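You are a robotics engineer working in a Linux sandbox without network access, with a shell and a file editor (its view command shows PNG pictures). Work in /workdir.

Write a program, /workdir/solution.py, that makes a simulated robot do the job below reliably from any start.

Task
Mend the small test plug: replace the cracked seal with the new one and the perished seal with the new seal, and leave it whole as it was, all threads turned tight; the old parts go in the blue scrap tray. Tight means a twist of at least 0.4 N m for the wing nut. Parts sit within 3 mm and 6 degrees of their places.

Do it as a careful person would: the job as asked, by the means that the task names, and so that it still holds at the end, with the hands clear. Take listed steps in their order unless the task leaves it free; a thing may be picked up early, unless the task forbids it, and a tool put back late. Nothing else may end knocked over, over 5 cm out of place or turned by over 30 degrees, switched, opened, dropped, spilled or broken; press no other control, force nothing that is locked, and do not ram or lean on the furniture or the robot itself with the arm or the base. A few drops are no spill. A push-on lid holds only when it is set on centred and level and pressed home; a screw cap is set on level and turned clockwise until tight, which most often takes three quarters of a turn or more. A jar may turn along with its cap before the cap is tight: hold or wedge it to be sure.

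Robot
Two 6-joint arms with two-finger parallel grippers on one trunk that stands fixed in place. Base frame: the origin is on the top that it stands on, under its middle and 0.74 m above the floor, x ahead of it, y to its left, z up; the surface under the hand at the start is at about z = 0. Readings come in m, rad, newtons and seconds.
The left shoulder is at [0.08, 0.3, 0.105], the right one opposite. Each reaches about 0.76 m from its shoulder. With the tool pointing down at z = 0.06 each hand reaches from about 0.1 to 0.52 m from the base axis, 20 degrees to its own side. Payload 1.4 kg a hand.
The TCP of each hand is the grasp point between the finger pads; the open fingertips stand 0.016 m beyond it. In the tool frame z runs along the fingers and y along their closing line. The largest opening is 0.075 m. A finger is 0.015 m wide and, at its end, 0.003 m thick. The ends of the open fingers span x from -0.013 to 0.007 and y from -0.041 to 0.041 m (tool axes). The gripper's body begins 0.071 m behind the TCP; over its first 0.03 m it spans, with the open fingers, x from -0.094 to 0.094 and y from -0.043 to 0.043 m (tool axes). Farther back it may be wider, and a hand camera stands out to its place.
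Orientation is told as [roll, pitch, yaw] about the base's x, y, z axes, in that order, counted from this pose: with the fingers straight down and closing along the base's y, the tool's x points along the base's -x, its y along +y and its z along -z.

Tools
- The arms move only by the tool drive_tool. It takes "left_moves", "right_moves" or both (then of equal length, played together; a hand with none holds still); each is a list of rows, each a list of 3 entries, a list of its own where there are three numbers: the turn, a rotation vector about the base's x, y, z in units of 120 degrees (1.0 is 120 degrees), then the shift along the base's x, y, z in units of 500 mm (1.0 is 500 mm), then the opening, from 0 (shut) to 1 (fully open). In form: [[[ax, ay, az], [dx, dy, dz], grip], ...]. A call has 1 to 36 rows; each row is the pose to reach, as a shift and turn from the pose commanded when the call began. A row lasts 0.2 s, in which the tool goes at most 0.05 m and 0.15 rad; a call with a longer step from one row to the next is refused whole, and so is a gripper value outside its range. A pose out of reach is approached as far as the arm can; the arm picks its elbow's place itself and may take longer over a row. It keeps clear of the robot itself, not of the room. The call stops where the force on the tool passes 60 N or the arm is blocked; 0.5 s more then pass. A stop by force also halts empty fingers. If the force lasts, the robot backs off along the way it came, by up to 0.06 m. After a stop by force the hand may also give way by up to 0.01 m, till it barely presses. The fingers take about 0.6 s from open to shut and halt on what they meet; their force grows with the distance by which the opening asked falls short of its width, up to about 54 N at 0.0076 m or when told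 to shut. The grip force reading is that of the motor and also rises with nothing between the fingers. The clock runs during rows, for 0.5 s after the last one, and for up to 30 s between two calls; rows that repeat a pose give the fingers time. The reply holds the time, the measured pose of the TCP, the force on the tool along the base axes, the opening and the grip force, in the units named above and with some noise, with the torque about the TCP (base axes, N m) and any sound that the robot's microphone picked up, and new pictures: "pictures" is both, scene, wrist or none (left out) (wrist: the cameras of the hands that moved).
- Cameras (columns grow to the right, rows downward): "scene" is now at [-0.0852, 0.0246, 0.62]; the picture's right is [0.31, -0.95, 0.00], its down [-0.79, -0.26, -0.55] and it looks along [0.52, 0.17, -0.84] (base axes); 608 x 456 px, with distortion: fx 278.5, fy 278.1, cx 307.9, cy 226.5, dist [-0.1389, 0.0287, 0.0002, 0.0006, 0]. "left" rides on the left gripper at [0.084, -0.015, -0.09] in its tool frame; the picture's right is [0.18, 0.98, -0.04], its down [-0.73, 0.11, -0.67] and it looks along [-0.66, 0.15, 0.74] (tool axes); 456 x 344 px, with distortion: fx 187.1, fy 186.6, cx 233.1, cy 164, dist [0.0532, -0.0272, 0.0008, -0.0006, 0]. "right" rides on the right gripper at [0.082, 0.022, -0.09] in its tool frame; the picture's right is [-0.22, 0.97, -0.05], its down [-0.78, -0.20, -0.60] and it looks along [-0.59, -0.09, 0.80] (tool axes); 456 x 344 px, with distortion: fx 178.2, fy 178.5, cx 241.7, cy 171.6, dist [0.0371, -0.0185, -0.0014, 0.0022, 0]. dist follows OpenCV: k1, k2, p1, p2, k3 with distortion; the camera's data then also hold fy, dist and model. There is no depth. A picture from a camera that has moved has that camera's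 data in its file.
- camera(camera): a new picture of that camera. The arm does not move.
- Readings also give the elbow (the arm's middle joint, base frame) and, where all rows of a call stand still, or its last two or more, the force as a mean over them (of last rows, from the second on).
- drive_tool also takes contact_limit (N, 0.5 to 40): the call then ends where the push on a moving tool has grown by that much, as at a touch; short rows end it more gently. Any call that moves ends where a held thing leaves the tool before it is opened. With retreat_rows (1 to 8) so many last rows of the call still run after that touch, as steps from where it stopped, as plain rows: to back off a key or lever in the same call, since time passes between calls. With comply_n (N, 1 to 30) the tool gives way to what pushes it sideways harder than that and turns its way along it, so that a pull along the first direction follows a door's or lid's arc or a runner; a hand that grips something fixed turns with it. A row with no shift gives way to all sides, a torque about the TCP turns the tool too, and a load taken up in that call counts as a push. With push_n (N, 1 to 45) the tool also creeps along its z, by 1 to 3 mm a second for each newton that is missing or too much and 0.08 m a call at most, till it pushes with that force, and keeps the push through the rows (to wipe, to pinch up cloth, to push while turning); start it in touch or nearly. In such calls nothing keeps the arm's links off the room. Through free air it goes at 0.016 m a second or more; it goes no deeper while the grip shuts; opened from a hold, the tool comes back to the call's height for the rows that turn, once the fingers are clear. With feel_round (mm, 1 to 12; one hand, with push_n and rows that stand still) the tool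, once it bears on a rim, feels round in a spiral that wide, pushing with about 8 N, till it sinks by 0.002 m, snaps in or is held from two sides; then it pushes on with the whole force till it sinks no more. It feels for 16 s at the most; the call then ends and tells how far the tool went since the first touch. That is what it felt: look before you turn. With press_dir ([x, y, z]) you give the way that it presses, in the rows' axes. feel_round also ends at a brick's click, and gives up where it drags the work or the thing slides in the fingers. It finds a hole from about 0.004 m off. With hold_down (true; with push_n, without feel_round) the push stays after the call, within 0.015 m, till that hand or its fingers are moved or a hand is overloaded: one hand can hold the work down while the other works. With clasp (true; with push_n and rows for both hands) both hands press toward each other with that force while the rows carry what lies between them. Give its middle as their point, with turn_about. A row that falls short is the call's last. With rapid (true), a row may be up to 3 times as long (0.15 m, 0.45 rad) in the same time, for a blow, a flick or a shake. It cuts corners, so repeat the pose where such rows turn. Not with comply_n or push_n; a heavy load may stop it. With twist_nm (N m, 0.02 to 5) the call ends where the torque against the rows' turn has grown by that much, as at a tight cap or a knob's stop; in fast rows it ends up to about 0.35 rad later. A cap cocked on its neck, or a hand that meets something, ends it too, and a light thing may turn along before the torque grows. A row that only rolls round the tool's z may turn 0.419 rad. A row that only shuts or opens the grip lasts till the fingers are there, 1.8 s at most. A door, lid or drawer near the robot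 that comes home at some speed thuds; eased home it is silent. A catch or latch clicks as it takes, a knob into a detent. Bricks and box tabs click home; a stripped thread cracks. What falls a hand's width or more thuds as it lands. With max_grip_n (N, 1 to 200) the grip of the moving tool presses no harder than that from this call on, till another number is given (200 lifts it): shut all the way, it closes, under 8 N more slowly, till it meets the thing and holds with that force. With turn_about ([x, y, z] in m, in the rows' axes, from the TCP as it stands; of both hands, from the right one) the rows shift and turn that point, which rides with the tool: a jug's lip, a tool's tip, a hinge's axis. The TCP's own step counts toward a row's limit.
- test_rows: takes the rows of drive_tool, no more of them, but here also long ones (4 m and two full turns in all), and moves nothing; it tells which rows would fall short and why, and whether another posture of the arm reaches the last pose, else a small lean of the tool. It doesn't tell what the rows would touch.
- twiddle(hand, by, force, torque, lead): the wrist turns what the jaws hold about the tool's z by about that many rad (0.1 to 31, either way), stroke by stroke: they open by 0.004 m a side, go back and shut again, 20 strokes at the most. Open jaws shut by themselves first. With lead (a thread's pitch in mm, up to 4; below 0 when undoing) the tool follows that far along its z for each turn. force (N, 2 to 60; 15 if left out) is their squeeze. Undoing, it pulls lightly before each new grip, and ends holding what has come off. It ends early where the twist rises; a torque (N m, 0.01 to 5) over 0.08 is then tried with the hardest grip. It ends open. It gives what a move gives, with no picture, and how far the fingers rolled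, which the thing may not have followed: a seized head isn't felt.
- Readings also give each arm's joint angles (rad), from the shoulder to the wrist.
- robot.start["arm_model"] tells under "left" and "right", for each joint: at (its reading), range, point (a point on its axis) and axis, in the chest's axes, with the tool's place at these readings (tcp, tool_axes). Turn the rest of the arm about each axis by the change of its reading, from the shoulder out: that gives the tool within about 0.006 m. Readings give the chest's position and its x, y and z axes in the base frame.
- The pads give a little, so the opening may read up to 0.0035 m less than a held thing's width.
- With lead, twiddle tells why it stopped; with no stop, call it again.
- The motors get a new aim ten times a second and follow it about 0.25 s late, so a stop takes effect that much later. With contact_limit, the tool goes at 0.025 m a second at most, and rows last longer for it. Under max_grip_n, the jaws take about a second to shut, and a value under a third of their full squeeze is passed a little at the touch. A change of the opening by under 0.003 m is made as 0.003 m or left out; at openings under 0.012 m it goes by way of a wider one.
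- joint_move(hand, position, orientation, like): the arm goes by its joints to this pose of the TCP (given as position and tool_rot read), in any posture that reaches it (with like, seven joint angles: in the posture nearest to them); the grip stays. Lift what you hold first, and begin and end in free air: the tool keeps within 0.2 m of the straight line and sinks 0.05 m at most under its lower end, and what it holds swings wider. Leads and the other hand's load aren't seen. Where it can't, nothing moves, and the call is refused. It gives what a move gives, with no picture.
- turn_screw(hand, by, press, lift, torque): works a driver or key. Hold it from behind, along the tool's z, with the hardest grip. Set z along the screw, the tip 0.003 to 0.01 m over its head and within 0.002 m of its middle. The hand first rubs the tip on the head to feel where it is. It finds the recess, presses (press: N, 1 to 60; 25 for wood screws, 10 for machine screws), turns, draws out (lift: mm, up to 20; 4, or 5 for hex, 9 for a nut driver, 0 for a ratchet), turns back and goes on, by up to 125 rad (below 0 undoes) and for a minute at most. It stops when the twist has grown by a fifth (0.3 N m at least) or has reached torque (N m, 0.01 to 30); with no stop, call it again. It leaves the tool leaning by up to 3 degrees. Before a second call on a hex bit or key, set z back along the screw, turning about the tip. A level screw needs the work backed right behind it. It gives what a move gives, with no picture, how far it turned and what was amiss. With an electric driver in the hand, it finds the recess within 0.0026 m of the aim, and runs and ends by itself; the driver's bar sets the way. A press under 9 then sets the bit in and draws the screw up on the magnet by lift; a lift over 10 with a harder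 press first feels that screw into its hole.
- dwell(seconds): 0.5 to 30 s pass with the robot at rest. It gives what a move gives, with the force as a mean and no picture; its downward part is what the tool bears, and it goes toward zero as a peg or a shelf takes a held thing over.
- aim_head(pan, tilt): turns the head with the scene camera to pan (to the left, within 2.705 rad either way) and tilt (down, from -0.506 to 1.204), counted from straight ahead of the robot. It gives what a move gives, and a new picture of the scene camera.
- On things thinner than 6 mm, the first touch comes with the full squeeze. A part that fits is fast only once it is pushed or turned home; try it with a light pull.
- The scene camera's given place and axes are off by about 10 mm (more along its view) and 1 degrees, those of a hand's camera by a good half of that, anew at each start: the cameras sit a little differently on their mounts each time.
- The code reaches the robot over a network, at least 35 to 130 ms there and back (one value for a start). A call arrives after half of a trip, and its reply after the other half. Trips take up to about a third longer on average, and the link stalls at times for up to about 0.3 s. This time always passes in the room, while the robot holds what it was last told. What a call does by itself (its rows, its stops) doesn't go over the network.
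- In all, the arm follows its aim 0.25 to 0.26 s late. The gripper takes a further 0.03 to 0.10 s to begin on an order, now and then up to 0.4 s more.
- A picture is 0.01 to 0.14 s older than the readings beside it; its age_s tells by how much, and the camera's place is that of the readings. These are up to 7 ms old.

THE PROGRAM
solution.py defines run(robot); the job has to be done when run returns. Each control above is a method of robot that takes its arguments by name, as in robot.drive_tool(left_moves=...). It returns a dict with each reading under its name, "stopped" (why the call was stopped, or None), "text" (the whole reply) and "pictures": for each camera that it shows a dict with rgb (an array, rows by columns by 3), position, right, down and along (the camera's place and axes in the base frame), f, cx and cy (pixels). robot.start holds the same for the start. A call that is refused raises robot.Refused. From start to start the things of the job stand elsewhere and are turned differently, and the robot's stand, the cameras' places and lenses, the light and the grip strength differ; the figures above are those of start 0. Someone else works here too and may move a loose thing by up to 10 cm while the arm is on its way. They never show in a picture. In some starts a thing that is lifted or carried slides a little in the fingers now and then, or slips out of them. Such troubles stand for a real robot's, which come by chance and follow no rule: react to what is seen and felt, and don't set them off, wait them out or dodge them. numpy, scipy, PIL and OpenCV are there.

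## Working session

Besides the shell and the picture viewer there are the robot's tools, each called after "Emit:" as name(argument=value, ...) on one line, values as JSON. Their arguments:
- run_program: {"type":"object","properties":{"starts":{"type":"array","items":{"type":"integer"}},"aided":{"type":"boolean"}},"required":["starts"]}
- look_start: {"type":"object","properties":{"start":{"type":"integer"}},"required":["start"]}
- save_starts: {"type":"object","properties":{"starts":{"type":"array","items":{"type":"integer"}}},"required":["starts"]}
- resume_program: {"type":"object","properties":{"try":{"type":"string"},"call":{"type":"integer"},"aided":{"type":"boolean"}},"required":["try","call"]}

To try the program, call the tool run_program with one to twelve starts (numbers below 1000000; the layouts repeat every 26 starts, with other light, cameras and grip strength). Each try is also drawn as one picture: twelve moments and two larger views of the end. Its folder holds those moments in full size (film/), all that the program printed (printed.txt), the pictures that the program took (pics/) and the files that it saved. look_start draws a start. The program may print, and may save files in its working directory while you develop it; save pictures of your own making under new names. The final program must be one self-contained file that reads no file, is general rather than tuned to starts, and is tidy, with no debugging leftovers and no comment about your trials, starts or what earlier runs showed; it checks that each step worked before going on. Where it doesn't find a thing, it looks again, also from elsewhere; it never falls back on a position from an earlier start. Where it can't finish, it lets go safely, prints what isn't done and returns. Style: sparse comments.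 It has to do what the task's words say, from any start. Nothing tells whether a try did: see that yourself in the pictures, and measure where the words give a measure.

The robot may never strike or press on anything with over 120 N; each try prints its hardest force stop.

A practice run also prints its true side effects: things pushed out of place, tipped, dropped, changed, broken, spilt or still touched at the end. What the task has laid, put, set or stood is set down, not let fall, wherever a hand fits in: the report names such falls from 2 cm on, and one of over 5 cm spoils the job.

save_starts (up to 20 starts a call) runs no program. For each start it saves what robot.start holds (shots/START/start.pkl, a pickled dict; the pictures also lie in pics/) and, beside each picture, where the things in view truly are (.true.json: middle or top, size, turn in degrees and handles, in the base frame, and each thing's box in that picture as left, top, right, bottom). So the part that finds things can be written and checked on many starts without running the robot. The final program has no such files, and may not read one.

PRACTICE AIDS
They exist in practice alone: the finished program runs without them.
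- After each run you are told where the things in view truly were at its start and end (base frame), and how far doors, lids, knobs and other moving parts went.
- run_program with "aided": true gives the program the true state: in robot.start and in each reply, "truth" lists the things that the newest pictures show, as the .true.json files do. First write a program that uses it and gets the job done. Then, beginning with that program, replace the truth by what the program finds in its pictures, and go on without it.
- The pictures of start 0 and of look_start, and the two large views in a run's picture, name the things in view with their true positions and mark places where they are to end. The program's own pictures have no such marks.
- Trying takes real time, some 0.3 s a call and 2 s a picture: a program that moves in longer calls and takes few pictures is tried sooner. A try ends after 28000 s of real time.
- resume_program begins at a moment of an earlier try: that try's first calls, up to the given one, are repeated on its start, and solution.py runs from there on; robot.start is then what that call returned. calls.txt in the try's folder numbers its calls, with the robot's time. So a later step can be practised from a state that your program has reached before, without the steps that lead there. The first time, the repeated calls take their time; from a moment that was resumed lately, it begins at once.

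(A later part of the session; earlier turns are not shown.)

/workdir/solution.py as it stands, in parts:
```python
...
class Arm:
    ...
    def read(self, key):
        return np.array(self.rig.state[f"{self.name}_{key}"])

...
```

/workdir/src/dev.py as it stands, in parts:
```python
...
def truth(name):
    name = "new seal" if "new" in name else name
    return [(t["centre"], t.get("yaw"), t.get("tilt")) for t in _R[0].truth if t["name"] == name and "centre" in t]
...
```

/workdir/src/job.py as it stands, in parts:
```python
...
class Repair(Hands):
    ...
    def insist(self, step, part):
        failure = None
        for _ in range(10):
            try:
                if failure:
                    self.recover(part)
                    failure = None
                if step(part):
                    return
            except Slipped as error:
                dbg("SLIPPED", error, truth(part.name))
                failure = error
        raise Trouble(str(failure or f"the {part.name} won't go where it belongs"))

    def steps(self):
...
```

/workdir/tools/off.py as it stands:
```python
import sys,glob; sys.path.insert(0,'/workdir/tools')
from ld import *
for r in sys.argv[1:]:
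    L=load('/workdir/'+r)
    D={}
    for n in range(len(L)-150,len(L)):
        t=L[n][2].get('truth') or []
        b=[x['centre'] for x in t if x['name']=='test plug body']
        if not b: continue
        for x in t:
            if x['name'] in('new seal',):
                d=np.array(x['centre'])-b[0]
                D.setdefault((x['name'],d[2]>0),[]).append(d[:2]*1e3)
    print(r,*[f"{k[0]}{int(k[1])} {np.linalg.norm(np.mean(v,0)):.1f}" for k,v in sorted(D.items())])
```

```bash
cd /workdir && cat src/hands.py; cat src/dev.py; cat mk.sh
```

```text
from scene import *
from arm import *


JOINT_STEPS = np.array([0.08, 0.1, 0.1, 0.12, 0.12, 0.12])
ANY_SLIDE = np.array([0.0015, 0.0005, 0.0015, 0.0, 0.04, 0.04])     # steps in which a held part is sought


class Part:
    """A part of the plug; its seat is the height of its foot on the plug."""

    SIZES = {"nut": (0.015, 0.032), "plate": (0.0248, 0.01), "spacer": (0.0238, 0.01),
             "old seal": (0.025, 0.01245), "new seal": (0.025, 0.01245)}

    def __init__(self, name, kind, seat, scale, fitted=True):
        self.name, self.kind, self.seat, self.fitted = name, kind, seat * scale, fitted
        self.radius, self.height = np.array(self.SIZES[kind]) * scale
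        self.soft, self.hole = kind.endswith("seal"), 0.0097 * scale
        self.chamfer = (0.002 if self.soft else 0.0005) * scale
        self.grip = 2 * self.radius - (0.005 if self.soft else 0.0095)      # never so narrow as to seize the stem
        self.pose = None        # where it was last seen lying loose
        self.bite = 0.0018 if self.soft else 0.0028     # fingertips above its foot when it is drawn off
        self.laid, self.blocked = True, []

    @property
    def toppled(self):
        return self.pose.R[2, 2] < 0.5

    @property
    def heading(self):
        """That of a hand which takes the nut by its hub or, if it has toppled, by its wing tips."""
        return np.arctan2(*self.pose.R[1::-1, 2 if self.toppled else 0])

    def square_to(self, pose):
        return self.kind != "nut" or abs(wrap(heading(pose) - self.heading, np.pi)) < 0.01

    def opening(self, pose):
        return 2 * self.radius + 0.018 if self.square_to(pose) and not self.toppled else SPAN


class Hands:
    """Finds, picks up, carries and sets down the loose parts."""

    TILTS = (0.0, 0.15, 0.3, 0.45, 0.57, -0.2, -0.4, -0.57)
    # Balls (x, y, z, radius) that cover the hand behind its fingertips.
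    BODY = np.array([[-0.05, 0, -0.105, 0.043], [-0.01, 0, -0.105, 0.043], [0.085, 0, -0.1, 0.03], [0, 0, -0.19, 0.05]]
                    + [[x, y, -0.087, 0.021] for x in (-0.078, 0.078) for y in (-0.027, 0.027)]
                    + [[x, side * y, z, r] for side in (-1, 1)
                       for x, y, z, r in ((-0.005, 0.042, -0.018, 0.01), (-0.015, 0.048, -0.045, 0.017),
                                          (-0.04, 0.04, -0.08, 0.025))])

    def __init__(self, robot):
        self.rig = Rig(robot)
        self.arms = [Arm(self.rig, name) for name in ("left", "right")]
        self.homes = {arm: arm.azimuth(arm.pose.p) for arm in self.arms}
        self.bench, self.parts, self.empty_places = Bench(), [], []
        self.scale, self.plug_top, self.scene_shift = 1.0, 0.155, np.zeros(3)
        self.arm = self.held = self.in_hand = self.looked_in_hand = None

    # Moving about

    def clearance(self, poses, gap, ignore=None, arm=None):
        """Distance of the hand from known things, and from places that are only better avoided."""
        tips = [[0.0, side * (gap / 2 + 0.002), 0.011, 0.005] for side in (-1, 1)]
        load = [[*p, 0.012] for p in self.in_hand(circle(0.017, 0.01, 6))] if self.held else []
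        balls = np.vstack([tips + load, self.BODY])
        points, r = np.array([pose(balls[:, :3]) for pose in poses]), balls[:, 3]
        z, bench = points[..., 2], self.bench

        def outside(distance, top):
            return np.where((distance > 0) & (z > top), np.hypot(distance, z - top), np.maximum(distance, z - top)) - r

        def column(centre, radius, top):
            return outside(np.linalg.norm(points[..., :2] - centre[:2], axis=2) - radius, top)

        hard = [column(bench.plug, 0.03, self.plug_top), outside(np.abs(bench.from_tray(points)), 0.032),
                column(np.zeros(2), 0.05, 0.3), np.where(r > 0.02, 5 * (z - r), 1.0)]
        hard += [column(part.pose.p, 0.028, part.pose.p[2] + part.height) for part in self.parts
                 if part.pose and not part.fitted and part not in (ignore, self.held)]
        hard += [np.linalg.norm(points - other.pose(-0.1 * UP), axis=2) - r - 0.1
                 for other in self.arms if other not in (self.arm, arm)]
        tall = bench.clear_of_tall(points) - r - 0.005
        soft = [column(bench.plug, 0.07, 0.008), np.maximum(tall, 0.15 * tall - 0.01)]
        return np.min(hard, (0, 2)), np.min(soft, (0, 2))

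    def travel(self, goal):
        """Swings the hand to a pose by the lowest way that keeps clear of things."""
        arm = self.arm
        start, goal = arm.pose, arm.leaned(goal)
        if goal is None:
            raise Slipped("a place is out of reach")
        ways = [[goal]]
        low = max(start.p[2], goal.p[2])
        for z in [low] + [z for z in (0.11, 0.17, 0.205) if z > low + 0.005]:
            ways.append([arm.leaned(raised(pose, z - pose.p[2])) for pose in (start, goal)] + [goal])
        ends = [arm.azimuth(start.p), arm.azimuth(goal.p)]
        for radius, azimuths in ((0.22, [np.mean(ends)]), (0.18, ends)):
            drawn_in = [arm.leaned(grasp(arm.polar(radius, azimuth, low), azimuth, 0.0)) for azimuth in azimuths]
            ways.append([ways[1][0], *drawn_in, ways[1][1], goal])
        options = []
        for way in ways:
            if None in way:
                continue
            corners = [arm.q] + [arm.solve(pose) for pose in way]
            angles = np.vstack([np.linspace(a, b, int(np.abs((b - a) / JOINT_STEPS).max()) + 2)[1:]
                                for a, b in zip(corners, corners[1:])])
            hard, soft = self.clearance([arm.survey.tool(q) for q in angles], arm.gap)
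            risk = np.maximum(0.025 - hard, 0) ** 2 / 3e-5 + np.maximum(0.02 - soft, 0) ** 2 / 1e-4
            options.append(((1 + risk + 1000 * (hard < 0.002)).sum(), angles))
        options.sort(key=lambda option: option[0])
        allowed = (angles for cost, angles in options if cost < options[0][0] + 300 and not arm.objection(angles))
        arm.swing(next(allowed, options[0][1]))

    def home(self, arm):
        return arm.leaned(grasp(arm.polar(0.19, self.homes[arm], 0.18), self.homes[arm], 0.0))

    def rest(self):
        if self.arm:
            self.travel(self.home(self.arm))

    def use(self, arm):
        if arm is not self.arm:
            self.rest()
            self.arm = arm
        if not arm.survey.settled:
            self.survey()

    def look(self):
        """A view past whatever the hand holds."""
        load = self.in_hand(cylinder(0.031, -0.002, self.held.height + 0.002)) if self.held else None
        return self.arm.look(load=load)

    def look_from(self, point, roll=0.0, tilt=0.0):
        self.travel(grasp(point, self.arm.azimuth(point) + roll, tilt))
        return self.look()

    def scene(self, pan=0.1):
        view = View(self.rig.call("aim_head", pan=pan, tilt=1.0)["pictures"]["scene"])
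        view.hidden = robot_mask(view, [arm.links() for arm in self.arms])
        view.pose.p += self.scene_shift
        return view

    def survey(self, target=None):
        """Calibrates the arm from views of bare wood, then from views round a target, which it returns."""
        arm, bench = self.arm, self.bench
        bare = cv2.blur(bench.wood.astype(np.float32), (41, 41)) + np.minimum(bench.from_tall - 0.1, 0) * 5
        bare -= 3 * np.abs(arm.radius(bench.GRID) - 0.27) + 0.5 * np.abs(bench.GRID[..., 1] - 0.7 * arm.chain.foot[1])
        bare[bench.near(bench.plug, 0.18) | (bench.GRID[..., 0] < 0.15) | (arm.radius(bench.GRID) < 0.23)] = -9
        spot = bench.GRID.reshape(-1, 3)[bare.argmax()]
        for z in (0.18, 0.125, 0.065):
            self.look_from(spot + UP * z)
        centre, z = (spot, 0.15) if target is None else (target, 0.18)
        radius, azimuth = arm.radius(centre), arm.azimuth(centre)
        views = [self.look_from(arm.polar(max(radius - back, 0.19), azimuth, z), roll)
                 for back, roll in ((0.06, 0.0), (0.02, 0.8), (0.01, 1.5), (0.01, 0.0), (0.02, -0.8), (0.01, -1.5))]
        arm.survey.settle()
        for other in self.arms:
            if other is not arm and other.survey.settled:
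                arm.survey.align_to(other.survey)
        dbg("survey", arm.name, spot, arm.survey.x * np.r_[[1e3] * 3, [57.3] * 9, 1e3, 57.3, 57.3], [v.agreed for v in arm.survey.views], len(arm.survey.tips))
        return views

    # Finding

    def sight(self, view, part, half):
        """The likeliest pose of a loose part in a view, and the doubt about it."""
        near = self.bench.floor(part.pose.p if part.pose else np.array([0.3, 0.0]))
        if part.kind == "nut":
            places = [p for p in red_things(view, 0.015) if norm(p - near) < 1.4 * half]
            found = [(*fit_loose_nut(view, self.bench.floor(p), self.scale), "nut")
                     for p in sorted(places, key=lambda p: norm(p - near))[:4]]
        else:
            rings = Rings(view)
            found = [(pose, score, rings.kind(pose, part))
                     for pose, score in rings.search(near, half, part, 8 if half < 0.2 else 20)]
        on_plug = view.outline(self.bench.plug * [1, 1, 0] + cylinder(0.02, 0.02, 0.105 * self.scale))
        best = None, np.inf
        for pose, score, kind in found:
            taken = any(o is not part and o.pose and not o.fitted and norm((o.pose.p - pose.p)[:2]) < 0.035
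                        for o in self.parts)
            if min(arm.radius(pose.p) for arm in self.arms) > 0.7:
                continue
            if score < 0.42 or taken or sample(on_plug, view.pixels(pose.p[None] + UP * 0.01))[0] > 0.5:
                continue
            wood = sample(wood_mask(view) | view.hidden, view.pixels(pose(circle(0.045)))).mean()
            doubt = 1.5 * max(0.6 - score, 0) + 0.3 * max(0.5 - wood, 0) + 0.13 * (kind != part.kind)
            doubt += 0.3 * (self.bench.at(self.bench.from_tall, pose.p) < -0.03)
            doubt += 0.2 * (abs(self.bench.from_tray(pose.p)) < 0.015 and score < 0.62)
            doubt += 0.15 * sum(norm(pose.p - place) < 0.025 for place in self.empty_places)
            if part.pose:
                moved = norm((pose.p - near)[:2])
                doubt += moved - 0.25 * (moved < 0.006)
            dbg("   sight", part.name, pose.p * 1e3, score, kind, float(wood), float(doubt))
            if doubt < best[1]:
                best = pose, doubt
        return best

    def outlooks(self, near=None):
        """Views from more and more places."""
        if near is not None and self.arm.radius(near) < 0.5:
            for roll in (0.0, 1.2, -1.2):
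                radius = np.clip(self.arm.radius(near), 0.22, 0.42)
                yield self.look_from(self.arm.polar(radius, self.arm.azimuth(near), 0.175), roll)
        self.rest()
        yield self.scene()
        for arm in sorted(self.arms, key=lambda arm: arm is not self.arm)[:1 if self.held else 2]:
            for radius, turn in ((0.24, 0.0), (0.24, 0.9), (0.38, 0.9), (0.4, 0.45), (0.4, 0.0), (0.35, -0.45)):
                point = arm.polar(radius, -turn * np.sign(arm.chain.foot[1]), 0.175)
                if self.bench.at(self.bench.from_tall, point) > 0.04:
                    self.use(arm)
                    yield self.look_from(point)
        self.rest()
        yield self.scene(0.6)
        yield self.scene(-0.5)

    def search(self, part):
        best = None, 0.5
        for view in self.outlooks(part.pose.p if part.pose else None):
            best = min(best, self.sight(view, part, 0.5), key=lambda sighting: sighting[1])
            if best[1] < 0.24:
                break
        if best[0] is None:
            raise Trouble(f"the {part.name} can't be found")
        part.pose = best[0]

    # Gripping

    def plan_grip(self, arm, part, tilts):
        """The best way for an arm to grip a loose part: its cost, the tool's pose and its tilt."""
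        foot, azimuth = part.pose.p, arm.azimuth(part.pose.p)
        ways = [(foot, tilt, roll) for tilt in tilts for roll in np.arange(-2.0, 2.01, 0.4)]
        if part.toppled:
            middle, tips = (self.bench.floor(part.pose(UP * z)) for z in (0.01, 0.023))
            ways = [(middle, tilt, roll) for _, tilt, roll in ways]
            ways += [(tips, side * tilt, wrap(part.heading - azimuth + turn))
                     for tilt in (0.55, 0.3, 0.0, -0.2) for side, turn in ((-1, 0.0), (1, np.pi))]
        elif part.kind == "nut":
            ways += [(foot, tilt, wrap(part.heading - azimuth + turn)) for tilt in tilts for turn in (0.0, np.pi)]
        options = []
        for point, tilt, roll in ways:
            pose = grasp(point + UP * (0.0015 + tip_depth(tilt)), azimuth + roll, tilt)
            hard, soft = np.min(self.clearance([pose, raised(pose, 0.04)], part.opening(pose), part, arm), 1)
            askew = np.arccos(min(-pose.R[:, 2] @ part.pose.R[:, 2], 1.0)) if part.square_to(pose) else 3.5 + abs(tilt)
            cost = 0.15 * abs(roll) + 0.5 * askew + 40 * max(0.02 - hard, 0) + 20 * max(0.02 - soft, 0)
            cost += 3 * sum(norm(pose.minus(other) * [20, 20, 20, 1, 1, 1]) < 0.25 for other in part.blocked)
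            options.append((cost + 2 * (hard < 0.003), pose, tilt))
        for cost, pose, tilt in sorted(options, key=lambda option: option[0]) if arm.radius(foot) < 0.66 else []:
            if arm.beyond(raised(pose, 0.025)) <= 0 and arm.admits(pose, arm is not self.arm):
                return cost + 3 * max(arm.radius(foot) - 0.45, 0), pose, tilt
        return np.inf, None, None

    def close_on(self, part, pose):
        """Grips the part that lies at a pose between the fingers."""
        arm = self.arm
        arm.grip(part.grip, 20.0 if part.soft else 30.0)
        view = arm.look(free=False)
        in_hand = view.tool.inv() @ pose
        if part.kind != "nut":
            in_hand = view.tool.inv() @ Pose(rz(heading(view.tool)), pose.p)
        elif in_hand.R[1, 1] < 0:
            in_hand = in_hand @ Pose(rz(np.pi))
        in_hand.p[1] = 0.0
        self.held, self.in_hand, part.laid, part.blocked = part, in_hand, False, []
        self.looked_in_hand = self.see_held(view, in_hand, ANY_SLIDE)[0]
        dbg("   closed", part.name, arm.gap * 1e3, arm.read("finger_force"), in_hand.p * 1e3, self.looked_in_hand.p * 1e3)
        self.check_held(view)

    def see_held(self, view, guess, steps, sinks=(0,)):
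        """The pose of the held part in the tool's frame, and its fit."""
        part = self.held
        starts = [view.tool @ guess @ Pose(p=-UP * z) for z in np.unique(np.array(sinks) * steps[2])]
        if part.kind == "nut":
            fits = [fit_nut([view], view.tool @ guess, self.scale, steps)]
        else:
            rings, squash = Rings(view), max(2 * part.radius - view.gap, 0.0) * part.soft
            fits = [rings.fit(start, part, np.r_[steps[:5], 0], squash) for start in starts]
        pose, score = max(fits, key=lambda fit: fit[1])
        return view.tool.inv() @ pose, score

    def check_held(self, view=None):
        """Follows any slide of the held part, by the simplest account that fits, and returns it."""
        part, view = self.held, view or self.arm.look()
        fits = [self.see_held(view, self.looked_in_hand, ANY_SLIDE * free, (-2, 0, 2, 4))
                for free in (0, np.r_[UP, 0, 0, 0], 1)]
        seen, score = fits[int(np.argmax(np.array([fit[1] for fit in fits]) - [0.0, 0.05, 0.105]))]
        dbg("   held", part.name, np.array([fit[1] for fit in fits]), seen.minus(self.looked_in_hand) * np.repeat([1e3, 57.3], 3), view.gap * 1e3, self.arm.read("finger_force"))
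        felt = self.arm.read("finger_force") > 1.0 and (part.soft or abs(view.gap - 2 * part.radius) < 0.005)
        if not felt and (score < 0.42 or not part.soft):
            self.held, part.pose = None, Pose(p=view.tool(HOLD) * [1, 1, 0])
            raise Slipped(f"the {part.name} isn't in the hand")
        slide = seen @ self.looked_in_hand.inv() if score > 0.36 else Pose()
        self.in_hand, self.looked_in_hand = slide @ self.in_hand, slide @ self.looked_in_hand
        if norm(slide(HOLD) - HOLD) > 1e-6: dbg("   SLID", part.name, (slide(HOLD) - HOLD) * 1e3, logr(slide.R) * 57.3)  # dbg
        return slide

    def holding_at(self, foot, roll=0.0):
        """The tool's pose that holds the part level, with its foot at a point."""
        return Pose(rz(self.arm.azimuth(foot) + roll), foot) @ self.in_hand.inv()

    def laying_at(self, foot, roll):
        """The same for a place where the hand may have to lean; None if it is out of reach."""
        level = self.holding_at(foot, roll)
        pose = self.arm.leaned(level, 0.45)
        if pose is None:
            return None
        return self.arm.leaned(raised(pose, self.held.radius * norm(pose.minus(level)[3:])))

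    def rise(self, height):
        self.arm.move(self.arm.leaned(raised(self.arm.pose, height)) or self.arm.pose, 0.01)

    def open_from(self, part):
        for beyond in (-0.0018, 0.0014) if part.soft else ():       # rubber is eased, lest it jump
            self.arm.grip(2 * part.radius + beyond, 20.0)
        self.arm.grip(2 * part.radius + 0.01)

    def let_go(self, pose):
        part = self.held
        self.open_from(part)
        self.held, part.pose, part.laid = None, pose, True

    def choose_grip(self, part, arm, tilts, plans):
        """The arm, pose and tilt for a grip; a waiting arm is judged by its last plan, lest the arms take turns."""
        options = []
        for holder, leans, extra in [(arm, tuple(tilts), 0.0)] + [(other, self.TILTS, 0.3) for other in self.arms]:
            if holder is self.arm or (holder, leans) not in plans:
                plans[holder, leans] = self.plan_grip(holder, part, leans)
            cost, pose, tilt = plans[holder, leans]
            change = (holder not in (arm, self.arm)) * (2 - holder.survey.settled)
            options.append((cost + extra + change, holder, pose, tilt))
            if options[0][0] <= 1.2:
                break
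        cost, *choice = min(options, key=lambda option: option[0])
        if cost == np.inf:
            raise Trouble(f"the {part.name} is out of reach")
        dbg("pick", part.name, choice[0].name, part.pose.p * 1e3, cost, choice[2], wrap(heading(choice[1]) - choice[0].azimuth(choice[1].p)))
        return choice

    def pick_up(self, part, arm, tilts):
        """Lifts a loose part, with this arm and one of these tilts if it can; tells whether it could."""
        if part.pose is None:
            self.search(part)
        plans = {}
        for _ in range(12):
            holder, pose, tilt = self.choose_grip(part, arm, tilts, plans)
            if holder is not self.arm:
                self.use(holder)
                continue
            holder.grip(part.opening(pose))
            self.travel(raised(pose, 0.045))
            seen, doubt = self.sight(holder.look(), part, 0.14)
            if doubt > 0.24:
                self.empty_places.append(part.pose.p)
                self.search(part)
                plans.clear()
                continue
            before, facing, part.pose = part.pose, part.heading, seen
            shift, turn = seen.p - before.p, wrap(part.heading - facing, np.pi) * (part.kind == "nut")
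            pose = grasp(pose(HOLD) + shift, heading(pose) + turn, tilt)
            if norm(shift) > 0.012 or abs(turn) > 0.12 or seen.R[:, 2] @ before.R[:, 2] < 0.5:
                continue
            if norm(shift) > 0.002 and not holder.admits(pose):
                continue
            holder.move(raised(pose, 0.022))
            if holder.move(pose, 0.008, within=0.001)[2] < -0.005:
                self.rise(0.045)
                break
            seen, doubt = self.sight(holder.look(free=False), part, 0.02)
            if not seen or norm(seen.p - part.pose.p) > 0.005 + 0.005 * part.toppled:
                self.rise(0.045)
            elif part.toppled or not part.square_to(pose):
                self.stand_up(part, tilt, part.square_to(pose))
                plans.clear()
            else:
                self.close_on(part, seen)
                self.rise(0.04)
                self.check_held()
                on_wood = min(norm((seen.p - self.bench.plug)[:2]) - 0.08, self.bench.from_tray(seen.p)) > 0
                return holder is arm and tilt in tilts and on_wood
        part.blocked.append(pose)
        raise Slipped(f"the {part.name} can't be gripped")

    def stand_up(self, nut, tilt, by_tips):
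        """Tips a toppled nut onto its foot, or lays a nut that lies awkwardly where it can be taken better."""
        arm = self.arm
        in_hand = arm.pose.inv() @ nut.pose
        side, corners = np.sign(in_hand.R[0, 2]), in_hand(np.vstack(NUT) * self.scale)
        stands = by_tips and np.arccos(nut.pose.R[2, 2]) - side * tilt - 0.85 < 0.76

        def landing(spot, roll, lean):
            pose = grasp(spot, arm.azimuth(spot) + roll, lean)
            pose = raised(pose, 0.001 - pose(corners)[:, 2].min())
            hard, soft = self.clearance([pose], SPAN, nut)
            return pose if hard[0] > 0.015 and soft[0] > 0 and arm.admits(pose) else None

        for spot in self.free_spots(arm):
            for roll in (0.0, 1.5, -1.5, 0.8, -0.8, 1.9, -1.9):
                pose = landing(spot, roll, -0.85 * side if stands else tilt)
                if pose and (stands or not by_tips or landing(spot, roll, 0.6 * side)):
                    arm.grip(0.045 * self.scale if by_tips else 0.012, 20.0)
                    self.rise(0.05)
                    nut.pose = Pose(p=spot) if stands else pose @ in_hand
                    self.travel(raised(pose, 0.045))
                    arm.move(pose, 0.006, within=0.0015)
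                    arm.grip(SPAN)
                    self.rise(0.04)
                    return
        raise Trouble("there is no room to stand the wing nut up")

    def free_spots(self, taker):
        """Bare places where the working arm can leave a part for the taker, the best first."""
        bench = self.bench
        grid, cost = bench.GRID, 60 * np.maximum(0.055 - bench.room, 0) + 15 * np.maximum(0.1 - bench.from_tall, 0)
        away = np.linalg.norm(grid[..., :2] - bench.plug[:2], axis=2)
        cost += 2 * away + 60 * np.maximum(0.135 - away, 0) + 60 * np.maximum(0.075 - bench.from_tray(grid), 0)
        cost += 30 * np.maximum(0.14 - grid[..., 0], 0) + 3 * np.maximum(0.23 - np.linalg.norm(grid, axis=2), 0)
        for arm in {self.arm, taker}:
            cost += 30 * np.maximum(0.215 - arm.radius(grid), 0) + 15 * np.maximum(arm.radius(grid) - 0.38, 0)
        for part in self.parts:
            if part.pose and not part.fitted and part is not self.held:
                cost += 80 * np.maximum(0.09 - np.linalg.norm(grid[..., :2] - part.pose.p[:2], axis=2), 0)
        for _ in range(12):
            spot = grid.reshape(-1, 3)[cost.argmin()]
            dbg("   spot", spot * 1e3, float(cost.min()))
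            cost[bench.near(spot, 0.025)] = np.inf
            yield spot

    def lower(self, foot, roll):
        """Lowers the held part onto a level place under it and lets go, unless something is in the way."""
        self.check_held()
        pose = self.laying_at(foot, roll)
        if pose is None or self.arm.move(pose, 0.006, within=0.0012)[2] < -0.006:
            self.rise(0.03)
            return False
        self.let_go(Pose(rz(self.arm.azimuth(foot) + roll), foot))
        self.rise(0.045)
        return True

    def set_down(self, taker):
        arm, part = self.arm, self.held
        for spot in self.free_spots(taker):
            for roll in (0.0, 0.8, -0.8):
                pose = self.holding_at(spot, roll)
                if arm.admits(pose):
                    self.travel(raised(pose, 0.035))
                    if not self.lower(spot, roll):
                        break
                    seen, doubt = self.sight(arm.look(), part, 0.05)
                    if doubt > 0.24:
                        raise Slipped(f"the {part.name} isn't where it was set down")
                    part.pose = seen
                    return
        raise Trouble(f"there is no room for the {part.name}")
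import pickle as _pk, builtins as _bi
_LOG = open("trace.txt", "w")
_R = []
def dbg(*a):
    with np.printoptions(precision=2, suppress=True, linewidth=250, legacy="1.25"):
        _bi.print(_R[0].n, *[round(float(x), 3) if isinstance(x, (float, np.floating)) else x for x in a], file=_LOG, flush=True)
def truth(name):
    name = "new seal" if "new" in name else name
    return [(t["centre"], t.get("yaw"), t.get("tilt")) for t in _R[0].truth if t["name"] == name and "centre" in t]
DROP_RATE = 0.0
class Rec:
    job = None
    def inject(s, kw):
        job = s.job
        if not job or not job.held or DROP_RATE == 0: return None
        key = job.arm.name + "_moves"; rows = kw[key]; part = job.held
        if not hasattr(s.__class__, "rng"): s.__class__.rng = np.random.default_rng(int(s.start["pictures"]["scene"]["rgb"].sum())); s.__class__.drops = []
        from_plug = norm((job.arm.pose.p - job.bench.plug)[:2])
        topple = part.kind == "nut" and from_plug > 0.12 and 0.04 < job.arm.pose.p[2] < 0.07 and "topple" not in s.drops
        if not topple and (len(rows) < 4 or s.drops.count(part.name) > 1 or s.rng.random() > DROP_RATE * min(len(rows), 16) / 16): return None
        g, z = rows[0][2], [0, 0, 0]
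        if topple:
            s.drops.append("topple")
            axis = rz(job.arm.azimuth(job.arm.pose.p) + s.rng.uniform(-0.8, 0.8)) @ [0, -1.15 / 2.094, 0]
            out = [[(axis * i / 9).tolist(), [0, 0, 0.012 * i], g] for i in range(1, 10)]
            s._r.drive_tool(**{key: out + [out[-1][:2] + [1.0]] * 3 + [r[:2] + [1.0] for r in out[::-1]] + [[z, z, 1.0]]})
        else:
            s.drops.append(part.name)
            s._r.drive_tool(**{key: rows[:s.rng.integers(1, len(rows) + 1)]})
            s._r.drive_tool(**{key: [[z, z, min(g + 0.2, 1)]]})
        out = dict(s._r.drive_tool(**{key: [[z, z, g]] * 2}))
        out["stopped"] = "the held thing left the tool"; s.truth = out.get("truth", s.truth)
        dbg("DROP", part.name, "topple" * int(topple), out[job.arm.name + "_position"], truth(part.name))
        return out
    def __init__(s, robot):
        s._r = robot; s._f = open("log.pkl", "wb"); s.n = 0; s.start = robot.start; s.Refused = robot.Refused; s.tag = ""; s.truth = []
        _pk.dump(("start", {}, robot.start, ""), s._f); _R.append(s)
    def __getattr__(s, name):
        def f(**kw):
            out = (name == "drive_tool" and s.inject(kw)) or getattr(s._r, name)(**kw); s.n += 1; s.truth = out.get("truth", s.truth)
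            _pk.dump((name, kw, {k: v for k, v in out.items() if k != "arm_model"}, s.tag), s._f); s._f.flush()
            extra = [l[:200] for l in out["text"].split("\n") if not l.startswith(("left_", "right_", "t:", "chest", "head", "every row", "taken", "left joints allow", "right joints allow", "stops so far"))]
            if extra and name != "camera": dbg("      >>", name, *extra)
            return out
        return f
./build.sh geo dev survey sight scene arm hands job
sed -i "s/^DROP_RATE = .*/DROP_RATE = ${1:-0.0}/" solution.py
python3 -c "import ast;ast.parse(open('/workdir/solution.py').read())"
```

```bash
cd /workdir && for r in runs/029* runs/035*; do python3 tools/off.py $r 2>/dev/null; done; grep -h -E "centre" runs/035*/trace.txt | cut -c1-260 | head -60
```

```text
runs/029_start85 new seal0 0.8 new seal1 1.0
runs/029_start87 new seal0 0.8 new seal1 1.5
runs/029_start88 new seal0 1.0 new seal1 0.9
runs/029_start89 new seal0 0.0 new seal1 1.1
runs/029_start90 new seal0 80.2
runs/029_start91 new seal0 0.2 new seal1 2.1
runs/029_start92 new seal0 1.0 new seal1 1.0
runs/029_start93 new seal0 1.0 new seal1 2.1
runs/029_start94 new seal0 1.0 new seal1 1.0
runs/029_start95 new seal0 0.0 new seal1 2.0
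runs/029_start96 new seal0 0.9 new seal1 0.4
runs/035_start1004 new seal0 1.0 new seal1 0.7
runs/035_start1006 new seal0 0.7 new seal1 1.7
runs/035_start1007 new seal0 1.4 new seal1 0.3
runs/035_start1008 new seal0 0.3 new seal1 1.5
runs/035_start1019 new seal0 1.0 new seal1 0.0
runs/035_start1033 new seal0 1.4 new seal1 0.1
runs/035_start1048 new seal0 0.0 new seal1 2.0
runs/035_start1053 new seal0 0.0 new seal1 1.0
runs/035_start1087 new seal0 1.2 new seal1 1.1
runs/035_start1097 new seal0 0.0 new seal1 1.0
runs/035_start84 new seal0 1.3 new seal1 1.0
runs/035_start90 new seal0 0.5 new seal1 0.7
593 STEP centre upper new seal
598    centre 46.8 11.3 [ 0.21 -0.15 -1.87] [([0.354, -0.035, 0.057], None, None), ([0.354, -0.034, 0.079], None, None)] [([0.356, -0.034, 0.067], -86.0, 0)]
601    centred [ 0.03 -0.31 -1.82] [([0.354, -0.035, 0.057], None, None), ([0.355, -0.034, 0.079], None, None)] [([0.356, -0.034, 0.067], -86.0, 0)]
608    centre 47.5 14.9 [0.31 0.31 3.08] [([0.356, -0.034, 0.057], None, None), ([0.356, -0.033, 0.079], None, None)] [([0.356, -0.033, 0.067], -87.0, 0)]
611    centred [0.52 1.09 3.72] [([0.356, -0.034, 0.057], None, None), ([0.356, -0.033, 0.079], None, None)] [([0.356, -0.033, 0.067], -87.0, 0)]
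504 STEP centre upper new seal
511    centre 47.7 14.0 [ 2.18 -0.51  2.85] [([0.394, 0.216, 0.078], None, None), ([0.391, 0.216, 0.056], None, None)] [([0.391, 0.216, 0.066], -138.0, 0)]
514    centred [0.72 0.24 2.11] [([0.394, 0.216, 0.078], None, None), ([0.391, 0.216, 0.056], None, None)] [([0.391, 0.216, 0.066], -138.0, 0)]
520    centre 47.4 12.3 [ 0.92  0.73 -0.77] [([0.393, 0.217, 0.078], None, None), ([0.391, 0.216, 0.056], None, None)] [([0.391, 0.216, 0.066], -139.0, 0)]
523    centred [ 0.65  0.75 -0.15] [([0.393, 0.217, 0.078], None, None), ([0.39, 0.216, 0.056], None, None)] [([0.391, 0.216, 0.066], -138.0, 0)]
504 STEP centre upper new seal
509    centre 48.1 15.9 [ 0.05 -0.14 -1.03] [([0.378, 0.236, 0.056], None, None), ([0.381, 0.235, 0.079], None, None)] [([0.38, 0.236, 0.066], -140.0, 0)]
512    centred [ 0.27 -0.79 -0.43] [([0.378, 0.236, 0.056], None, None), ([0.381, 0.235, 0.079], None, None)] [([0.38, 0.236, 0.066], -140.0, 0)]
518    centre 49.0 15.9 [-0.21  0.26  2.07] [([0.379, 0.236, 0.056], None, None), ([0.38, 0.235, 0.079], None, None)] [([0.38, 0.236, 0.066], -140.0, 0)]
521    centred [-0.11  0.28  1.81] [([0.379, 0.236, 0.056], None, None), ([0.38, 0.235, 0.079], None, None)] [([0.38, 0.236, 0.066], -140.0, 0)]
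609 STEP centre upper new seal
617    centre 53.0 10.9 [-0.77 -0.63 -0.15] [([0.34, -0.037, 0.062], None, None), ([0.341, -0.035, 0.086], None, None)] [([0.34, -0.037, 0.073], -43.0, 0)]
620    centred [-0.77 -0.63 -0.15] [([0.34, -0.037, 0.062], None, None), ([0.341, -0.035, 0.086], None, None)] [([0.34, -0.037, 0.073], -43.0, 0)]
625    centre 52.7 10.8 [-0.21  0.63  0.4 ] [([0.34, -0.037, 0.062], None, None), ([0.341, -0.035, 0.086], None, None)] [([0.34, -0.037, 0.073], -43.0, 0)]
628    centred [-0.31  0.27  0.18] [([0.34, -0.037, 0.062], None, None), ([0.341, -0.035, 0.086], None, None)] [([0.34, -0.037, 0.073], -43.0, 0)]
455 STEP centre upper new seal
460    centre 47.2 11.6 [-0.38  0.24 -1.73] [([0.36, 0.186, 0.081], None, None), ([0.361, 0.187, 0.059], None, None)] [([0.36, 0.186, 0.069], -138.0, 0)]
463    centred [-0.49 -0.05 -1.73] [([0.36, 0.186, 0.081], None, None), ([0.361, 0.187, 0.059], None, None)] [([0.36, 0.186, 0.069], -138.0, 0)]
471    centre 46.6 7.5 [-0.69  0.96  0.51] [([0.36, 0.186, 0.081], None, None), ([0.36, 0.187, 0.059], None, None)] [([0.36, 0.186, 0.069], -138.0, 0)]
474    centred [-0.93  0.38  0.51] [([0.36, 0.186, 0.081], None, None), ([0.36, 0.187, 0.059], None, None)] [([0.36, 0.186, 0.069], -138.0, 0)]
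515 STEP centre upper new seal
521    centre 47.9 15.0 [-0.33  0.28 -1.35] [([0.38, 0.237, 0.079], None, None), ([0.38, 0.236, 0.056], None, None)] [([0.38, 0.236, 0.066], -141.0, 0)]
524    centred [-0.32  0.33 -1.35] [([0.38, 0.236, 0.079], None, None), ([0.38, 0.236, 0.056], None, None)] [([0.38, 0.236, 0.066], -141.0, 0)]
530    centre 48.6 14.8 [ 0.86 -0.08  1.56] [([0.38, 0.236, 0.079], None, None), ([0.38, 0.236, 0.056], None, None)] [([0.38, 0.236, 0.066], -141.0, 0)]
533    centred [ 0.86 -0.08  1.56] [([0.38, 0.236, 0.079], None, None), ([0.38, 0.236, 0.056], None, None)] [([0.38, 0.236, 0.066], -141.0, 0)]
487 STEP centre upper new seal
495    centre 45.9 15.7 [ 0.19 -0.78 -0.35] [([0.344, -0.06, 0.081], None, None), ([0.344, -0.062, 0.06], None, None)] [([0.344, -0.061, 0.07], -175.0, 0)]
498    centred [-0.04 -0.48  0.44] [([0.345, -0.06, 0.081], None, None), ([0.344, -0.062, 0.06], None, None)] [([0.344, -0.061, 0.07], -175.0, 0)]
504    centre 45.9 16.0 [ 0.55 -0.06  1.46] [([0.344, -0.06, 0.081], None, None), ([0.344, -0.062, 0.06], None, None)] [([0.344, -0.061, 0.07], -175.0, 0)]
507    centred [0.4  0.88 1.44] [([0.344, -0.06, 0.081], None, None), ([0.344, -0.062, 0.06], None, None)] [([0.344, -0.061, 0.07], -176.0, 0)]
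510 STEP centre upper new seal
518    centre 47.1 11.0 [-0.03  1.02 -0.55] [([0.358, 0.206, 0.081], None, None), ([0.357, 0.206, 0.06], None, None)] [([0.357, 0.206, 0.069], -135.0, 0)]
521    centred [-0.38 -0.02 -0.55] [([0.358, 0.206, 0.081], None, None), ([0.357, 0.206, 0.06], None, None)] [([0.357, 0.206, 0.069], -135.0, 0)]
526    centre 46.5 7.9 [-1.11  0.48 -1.25] [([0.358, 0.206, 0.081], None, None), ([0.357, 0.206, 0.06], None, None)] [([0.357, 0.206, 0.069], -136.0, 0)]
529    centred [-0.51  0.62 -1.19] [([0.358, 0.206, 0.081], None, None), ([0.357, 0.206, 0.06], None, None)] [([0.357, 0.206, 0.069], -136.0, 0)]
525 STEP centre upper new seal
530    centre 52.4 8.2 [ 0.14  0.65 -0.91] [([0.338, 0.229, 0.067], None, None), ([0.339, 0.227, 0.091], None, None)] [([0.338, 0.228, 0.077], -136.0, 0)]
533    centred [ 0.08  0.43 -0.91] [([0.338, 0.229, 0.067], None, None), ([0.339, 0.227, 0.091], None, None)] [([0.338, 0.228, 0.077], -136.0, 0)]
539    centre 51.5 15.5 [-0.46  1.08  0.78] [([0.338, 0.228, 0.067], None, None), ([0.339, 0.227, 0.091], None, None)] [([0.338, 0.228, 0.077], -136.0, 0)]
542    centred [0.41 0.97 1.24] [([0.338, 0.228, 0.067], None, None), ([0.339, 0.227, 0.091], None, None)] [([0.338, 0.228, 0.077], -136.0, 0)]
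491 STEP centre upper new seal
499    centre 47.2 10.9 [-0.11 -0.21 -0.35] [([0.361, 0.186, 0.081], None, None), ([0.362, 0.185, 0.059], None, None)] [([0.36, 0.186, 0.069], -140.0, 0)]
502    centred [-0.02 -0.25 -1.14] [([0.361, 0.186, 0.081], None, None), ([0.362, 0.185, 0.059], None, None)] [([0.36, 0.186, 0.069], -140.0, 0)]
510    centre 46.0 14.3 [-1.83 -0.02  0.03] [([0.361, 0.187, 0.081], None, None), ([0.361, 0.186, 0.059], None, None)] [([0.36, 0.186, 0.069], -140.0, 0)]
513    centred [-1.83 -0.02  0.03] [([0.361, 0.187, 0.081], None, None), ([0.361, 0.186, 0.059], None, None)] [([0.36, 0.186, 0.069], -140.0, 0)]
514 STEP centre upper new seal
522    centre 47.2 11.9 [-0.8  -0.02 -0.43] [([0.37, 0.167, 0.084], None, None), ([0.369, 0.167, 0.062], None, None)] [([0.37, 0.166, 0.072], -127.0, 0)]
525    centred [-0.55 -0.23  0.02] [([0.37, 0.167, 0.084], None, None), ([0.369, 0.167, 0.062], None, None)] [([0.37, 0.166, 0.072], -127.0, 0)]
531    centre 48.0 14.7 [-0.72  0.43  0.23] [([0.37, 0.167, 0.084], None, None), ([0.369, 0.166, 0.062], None, None)] [([0.37, 0.166, 0.072], -127.0, 0)]
534    centred [-0.76  0.45  0.23] [([0.37, 0.167, 0.084], None, None), ([0.369, 0.166, 0.062], None, None)] [([0.37, 0.166, 0.072], -127.0, 0)]
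590 STEP centre upper new seal
597    centre 50.8 14.1 [-0.41  0.75 -1.02] [([0.365, -0.057, 0.059], None, None), ([0.367, -0.056, 0.082], None, None)] [([0.366, -0.055, 0.069], -81.0, 0)]
600    centred [ 0.33 -0.11 -1.01] [([0.365, -0.057, 0.059], None, None), ([0.367, -0.056, 0.082], None, None)] [([0.366, -0.055, 0.069], -81.0, 0)]
607    centre 50.3 10.4 [-1.12  0.81  1.99] [([0.366, -0.057, 0.059], None, None), ([0.367, -0.056, 0.082], None, None)] [([0.366, -0.055, 0.069], -81.0, 0)]
610    centred [-1.12  0.81  1.99] [([0.366, -0.057, 0.059], None, None), ([0.367, -0.056, 0.082], None, None)] [([0.366, -0.055, 0.069], -81.0, 0)]
```

```bash
cd /workdir && cat src/arm.py; df -h /workdir | tail -1; nproc
```

```text
from survey import *


HOLD = np.array([0.0, 0.0, 0.012])      # where the axis of a held part passes between the pads


class Trouble(Exception):
    """The job can't go on."""


class Slipped(Trouble):
    """A step failed and may be tried again."""


class Rig:
    """The robot with its newest readings."""

    def __init__(self, robot):
        self.robot, self.state = robot, dict(robot.start)

    def call(self, control, **arguments):
        reply = getattr(self.robot, control)(**arguments)
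        self.state.update(reply)
        return reply


def grasp(point, yaw, tilt):
    """Tool pose with upright pads round a point; the fingers lean forward by tilt."""
    R = rz(yaw) @ rotv([0.0, -tilt, 0.0]) @ DOWN
    return Pose(R, point - R @ HOLD)


def heading(pose):
    return np.arctan2(-pose.R[0, 1], pose.R[1, 1])


def tip_depth(tilt):
    return 0.0044 * np.cos(tilt) + 0.007 * abs(np.sin(tilt))


def raised(pose, height):
    return Pose(pose.R, pose.p + UP * height)


class Arm:
    def __init__(self, rig, name):
        self.rig, self.name = rig, name
        self.chain = Chain(rig.state["arm_model"][name], np.array(rig.state["chest position"]) * UP)
        picture = rig.call("camera", camera=name)["pictures"][name]
        self.survey = Survey(self.chain, self.reading.inv() @ camera_pose(picture))
        self.command, self.opening = self.reading, 1.0

    def read(self, key):
        return np.array(self.rig.state[f"{self.name}_{key}"])

    @property
    def reading(self):
        return Pose(Rotation.from_euler("xyz", self.read("tool_rot")).as_matrix() @ DOWN, self.read("position"))

    @property
    def q(self):
        return self.read("joint angles")[self.chain.use]

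    @property
    def gap(self):
        return float(self.read("finger_gap"))

    @property
    def pose(self):
        return self.survey.tool(self.q)

    def azimuth(self, point):
        return np.arctan2(point[1] - self.chain.foot[1], point[0] - self.chain.foot[0])

    def radius(self, points):
        return np.linalg.norm(points[..., :2] - self.chain.foot, axis=-1)

    def polar(self, radius, azimuth, z):
        return np.r_[self.chain.foot + radius * np.array([np.cos(azimuth), np.sin(azimuth)]), z]

    def solve(self, pose):
        """Joint readings for a pose, whatever their limits; None beyond the arm's length."""
        azimuth = self.azimuth(pose.p)
        roll = wrap(azimuth - heading(pose)) * (self.chain.axes[5] @ self.chain.tool.R[:, 2])
        q = np.array([azimuth * self.chain.axes[0, 2], 0.2, 1.5, 1.2, np.pi / 2, roll])
        goal = self.survey.base.inv() @ pose
        for _ in range(25):
            tool, J = self.chain.forward(q)
            error = goal.minus(tool)
            if np.abs(error).max() < 1e-4:
                return q - self.survey.x[6:12]
            step = np.linalg.solve(J.T @ J + 1e-5 * np.eye(6), J.T @ error)
            q = q + step / max(1.0, np.abs(step).max() / 0.4)
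        return None

    def beyond(self, pose, margin=0.03):
        """How far a pose would take the joints past their limits."""
        q = self.solve(pose)
        if q is None:
            return 0.3
        return float(np.maximum(self.chain.limits[:, 0] - q, q - self.chain.limits[:, 1]).max() + margin)

    def leaned(self, pose, most=0.9):
        """The pose, leaning outward as far as the wrist needs; None if that isn't enough."""
        point, azimuth, lean = pose(HOLD), self.azimuth(pose.p), 0.0
        while lean <= most:
            R = rotv([lean * np.sin(azimuth), -lean * np.cos(azimuth), 0.0]) @ pose.R
            excess = self.beyond(Pose(R, point - R @ HOLD))
            if excess <= 0:
                return Pose(R, point - R @ HOLD)
            lean += 0.5 * excess + 0.004
        return None

    def _motor_pose(self, pose):
        q = self.solve(pose)
        if q is None:
            raise Slipped("a pose is out of reach")
        return self.chain.forward(q)[0]

    def _rows(self, poses):
        steps = [pose.minus(self.command) for pose in poses]
        rows = [[(d[3:] / np.radians(120)).tolist(), (d[:3] / 0.5).tolist(), self.opening] for d in steps]
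        return {f"{self.name}_moves": rows}

    def _play(self, poses, pace=0.03, **options):
        """Runs through poses as the motors read them; tells why it stopped, if it did."""
        rows, last = [], self.command
        for pose in poses:
            d = pose.minus(last)
            n = max(1, int(np.ceil(max(norm(d[:3]) / pace, norm(d[3:]) / 0.145))))
            rows += [last.nudged(d * i / n) for i in range(1, n + 1)]
            last = pose
        while rows:
            reply = self.rig.call("drive_tool", **self._rows(rows[:36]), **options)
            stop = reply["stopped"] or ("out of reach" if "out of reach" in reply["text"] else None)
            self.command, done = rows[:36][-1], 36
            if stop:
                self.command = self.reading
                # Rubber that settles in the grip sets this stop off as well.
                if "left the tool" not in stop or self.gap < 0.035 or self.read("finger_force") < 1.0:
                    return stop
                done = 1 + int(np.argmin([norm(row.minus(self.command) * [5, 5, 5, 1, 1, 1]) for row in rows[:36]]))
                done = min(done, max(len(rows) - 1, 1))
            rows = rows[done:]
        return None

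    def follow(self, poses, **options):
        return self._play([self._motor_pose(pose) for pose in poses], **options)

    def swing(self, angles):
        stop = self._play([self.chain.forward(q)[0] for q in angles], pace=0.04)
        if stop:
            raise Slipped(stop)

    def move(self, pose, pace=0.015, within=None):
        """Goes in a straight line, then creeps to within a distance; returns what is left to go."""
        goal = self._motor_pose(pose)
        stop = self._play([goal], pace)
        for _ in range(4 if within else 0):
            error = goal.minus(self.reading)
            if stop or norm(error[:3]) < within or norm(self.command.p - goal.p) > 0.012:
                break
            stop = self._play([self.command.nudged(np.r_[np.clip(0.9 * error[:3], -0.005, 0.005),
                                                         np.clip(0.5 * error[3:], -0.03, 0.03)])])
        left = goal.p - self.reading.p
        if stop and (stop != "out of reach" or norm(left) > 0.003):
            raise Slipped(stop)
        if within and norm(left) < 0.002:
            self.command = goal     # what was added to the command is the arm's sag here
        return left

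    def grip(self, gap, force=200.0):
        self.opening = float(np.clip(gap / SPAN, 0, 1))
        self._play([self.command] * 2, max_grip_n=force)

    def objection(self, angles):
        """What the robot has against a way through these joint readings, if anything."""
        poses = [self.chain.forward(q)[0] for q in angles[::-(len(angles) // 36 + 1)][::-1]]
        text = self.rig.call("test_rows", **self._rows(poses))["text"]
        return text if "fall short" in text else None

    def admits(self, pose, waiting=False):
        """Whether the hand can come down to a pose, clear of the robot's body; a waiting arm gets room later."""
        azimuth = self.azimuth(pose.p)
        if self.beyond(pose) > 0:
            return False
        way = [self.leaned(grasp(self.polar(0.28, azimuth, 0.12), azimuth, 0.0)), self.leaned(raised(pose, 0.045), 0.3)]
        if None in way:
            return False
        for body in (self.chain.foot - pose.p[:2], -pose.p[:2]):
            way.append(Pose(pose.R, pose.p + np.r_[0.005 * body / norm(body), -0.002]))
        angles = [self.solve(corner) for corner in way]
        if any(q is None for q in angles):
            return False
        objection = self.objection(angles)
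        return not objection or (waiting and "other arm" in objection)

    def look(self, free=True, load=None):
        self._play([self.command])
        view = View(self.rig.call("camera", camera=self.name)["pictures"][self.name])
        view.q, view.gap, view.free = self.q, self.gap, free
        view.hidden = hand_mask(view, self.survey.mount, view.gap, 0.0015 if self.survey.settled else 0.006)
        if load is not None:
            view.hidden |= view.lens.outline(self.survey.mount.inv()(load))
        self.survey.place(view)
        view.tool = view.pose @ self.survey.mount.inv()
        return view

    def links(self):
        """Points along the arm, from its foot to the TCP."""
        joints = self.chain.joints(self.q)
        return np.vstack([np.r_[self.chain.foot, 0.0], joints, self.reading.p])
/dev/vda        252G   16G   66G  20% /
2
```

```bash
cd /workdir && python3 - <<'E'
p='src/job.py'
s=open(p).read()
a='''                dbg("SLIPPED", error, truth(part.name))
                failure = error
'''
b='''                dbg("SLIPPED", error, truth(part.name))
                print(f"A step failed: {error}.")
                failure = error
'''
assert s.count(a)==1
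open(p,'w').write(s.replace(a,b))
E
python3 final.py && wc -l solution.py && diff solution.py runs/036_start201/solution.py; grep -n -E "dbg|truth|open\(|pickle" solution.py | head; grep -n "#" solution.py | cut -c1-160
```

```text
2074 lines
2073 solution.py
2030d2029
<                 print(f"A step failed: {error}.")
11:SPAN = 0.075        # widest opening
12:TIP = 0.016         # fingertips beyond the TCP
165:APEX = np.array([0.003, 0.0015, 0.0178])      # outline tip of a finger, y from its pad
463:STEM = 0.123        # all sizes of the plug scale with the measured height of its stem
465:TOPPLED = ((2.14, 0.0, 0.0194), (1.57, 0.42, 0.015), (1.57, -0.42, 0.015))      # tilt, roll and height of the foot
865:HOLD = np.array([0.0, 0.0, 0.012])      # where the axis of a held part passes between the pads
1000:                # Rubber that settles in the grip sets this stop off as well.
1030:            self.command = goal     # what was added to the command is the arm's sag here
1077:ANY_SLIDE = np.array([0.0015, 0.0005, 0.0015, 0.0, 0.04, 0.04])     # steps in which a held part is sought
1091:        self.grip = 2 * self.radius - (0.005 if self.soft else 0.0095)      # never so narrow as to seize the stem
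1092:        self.pose = None        # where it was last seen lying loose
1093:        self.bite = 0.0018 if self.soft else 0.0028     # fingertips above its foot when it is drawn off
1116:    # Balls (x, y, z, radius) that cover the hand behind its fingertips.
1131:    # Moving about
1233:    # Finding
1295:    # Gripping
1378:        for beyond in (-0.0018, 0.0014) if part.soft else ():       # rubber is eased, lest it jump
1520:LOOSE = 0.1125          # a nut whose foot is higher than this may be off its thread
1521:TIGHT = 0.7             # N m
1522:PRESS = 0.006           # aiming this much too low keeps a loose nut down on the stem
1541:    # Taking stock
1662:    # The nut
1779:    # Taking apart and putting together
1870:            return scrapped     # the upper one of a pile hides the other
1935:            # A rigid ring stops just short of its seat, where it would drag the seal along.
```

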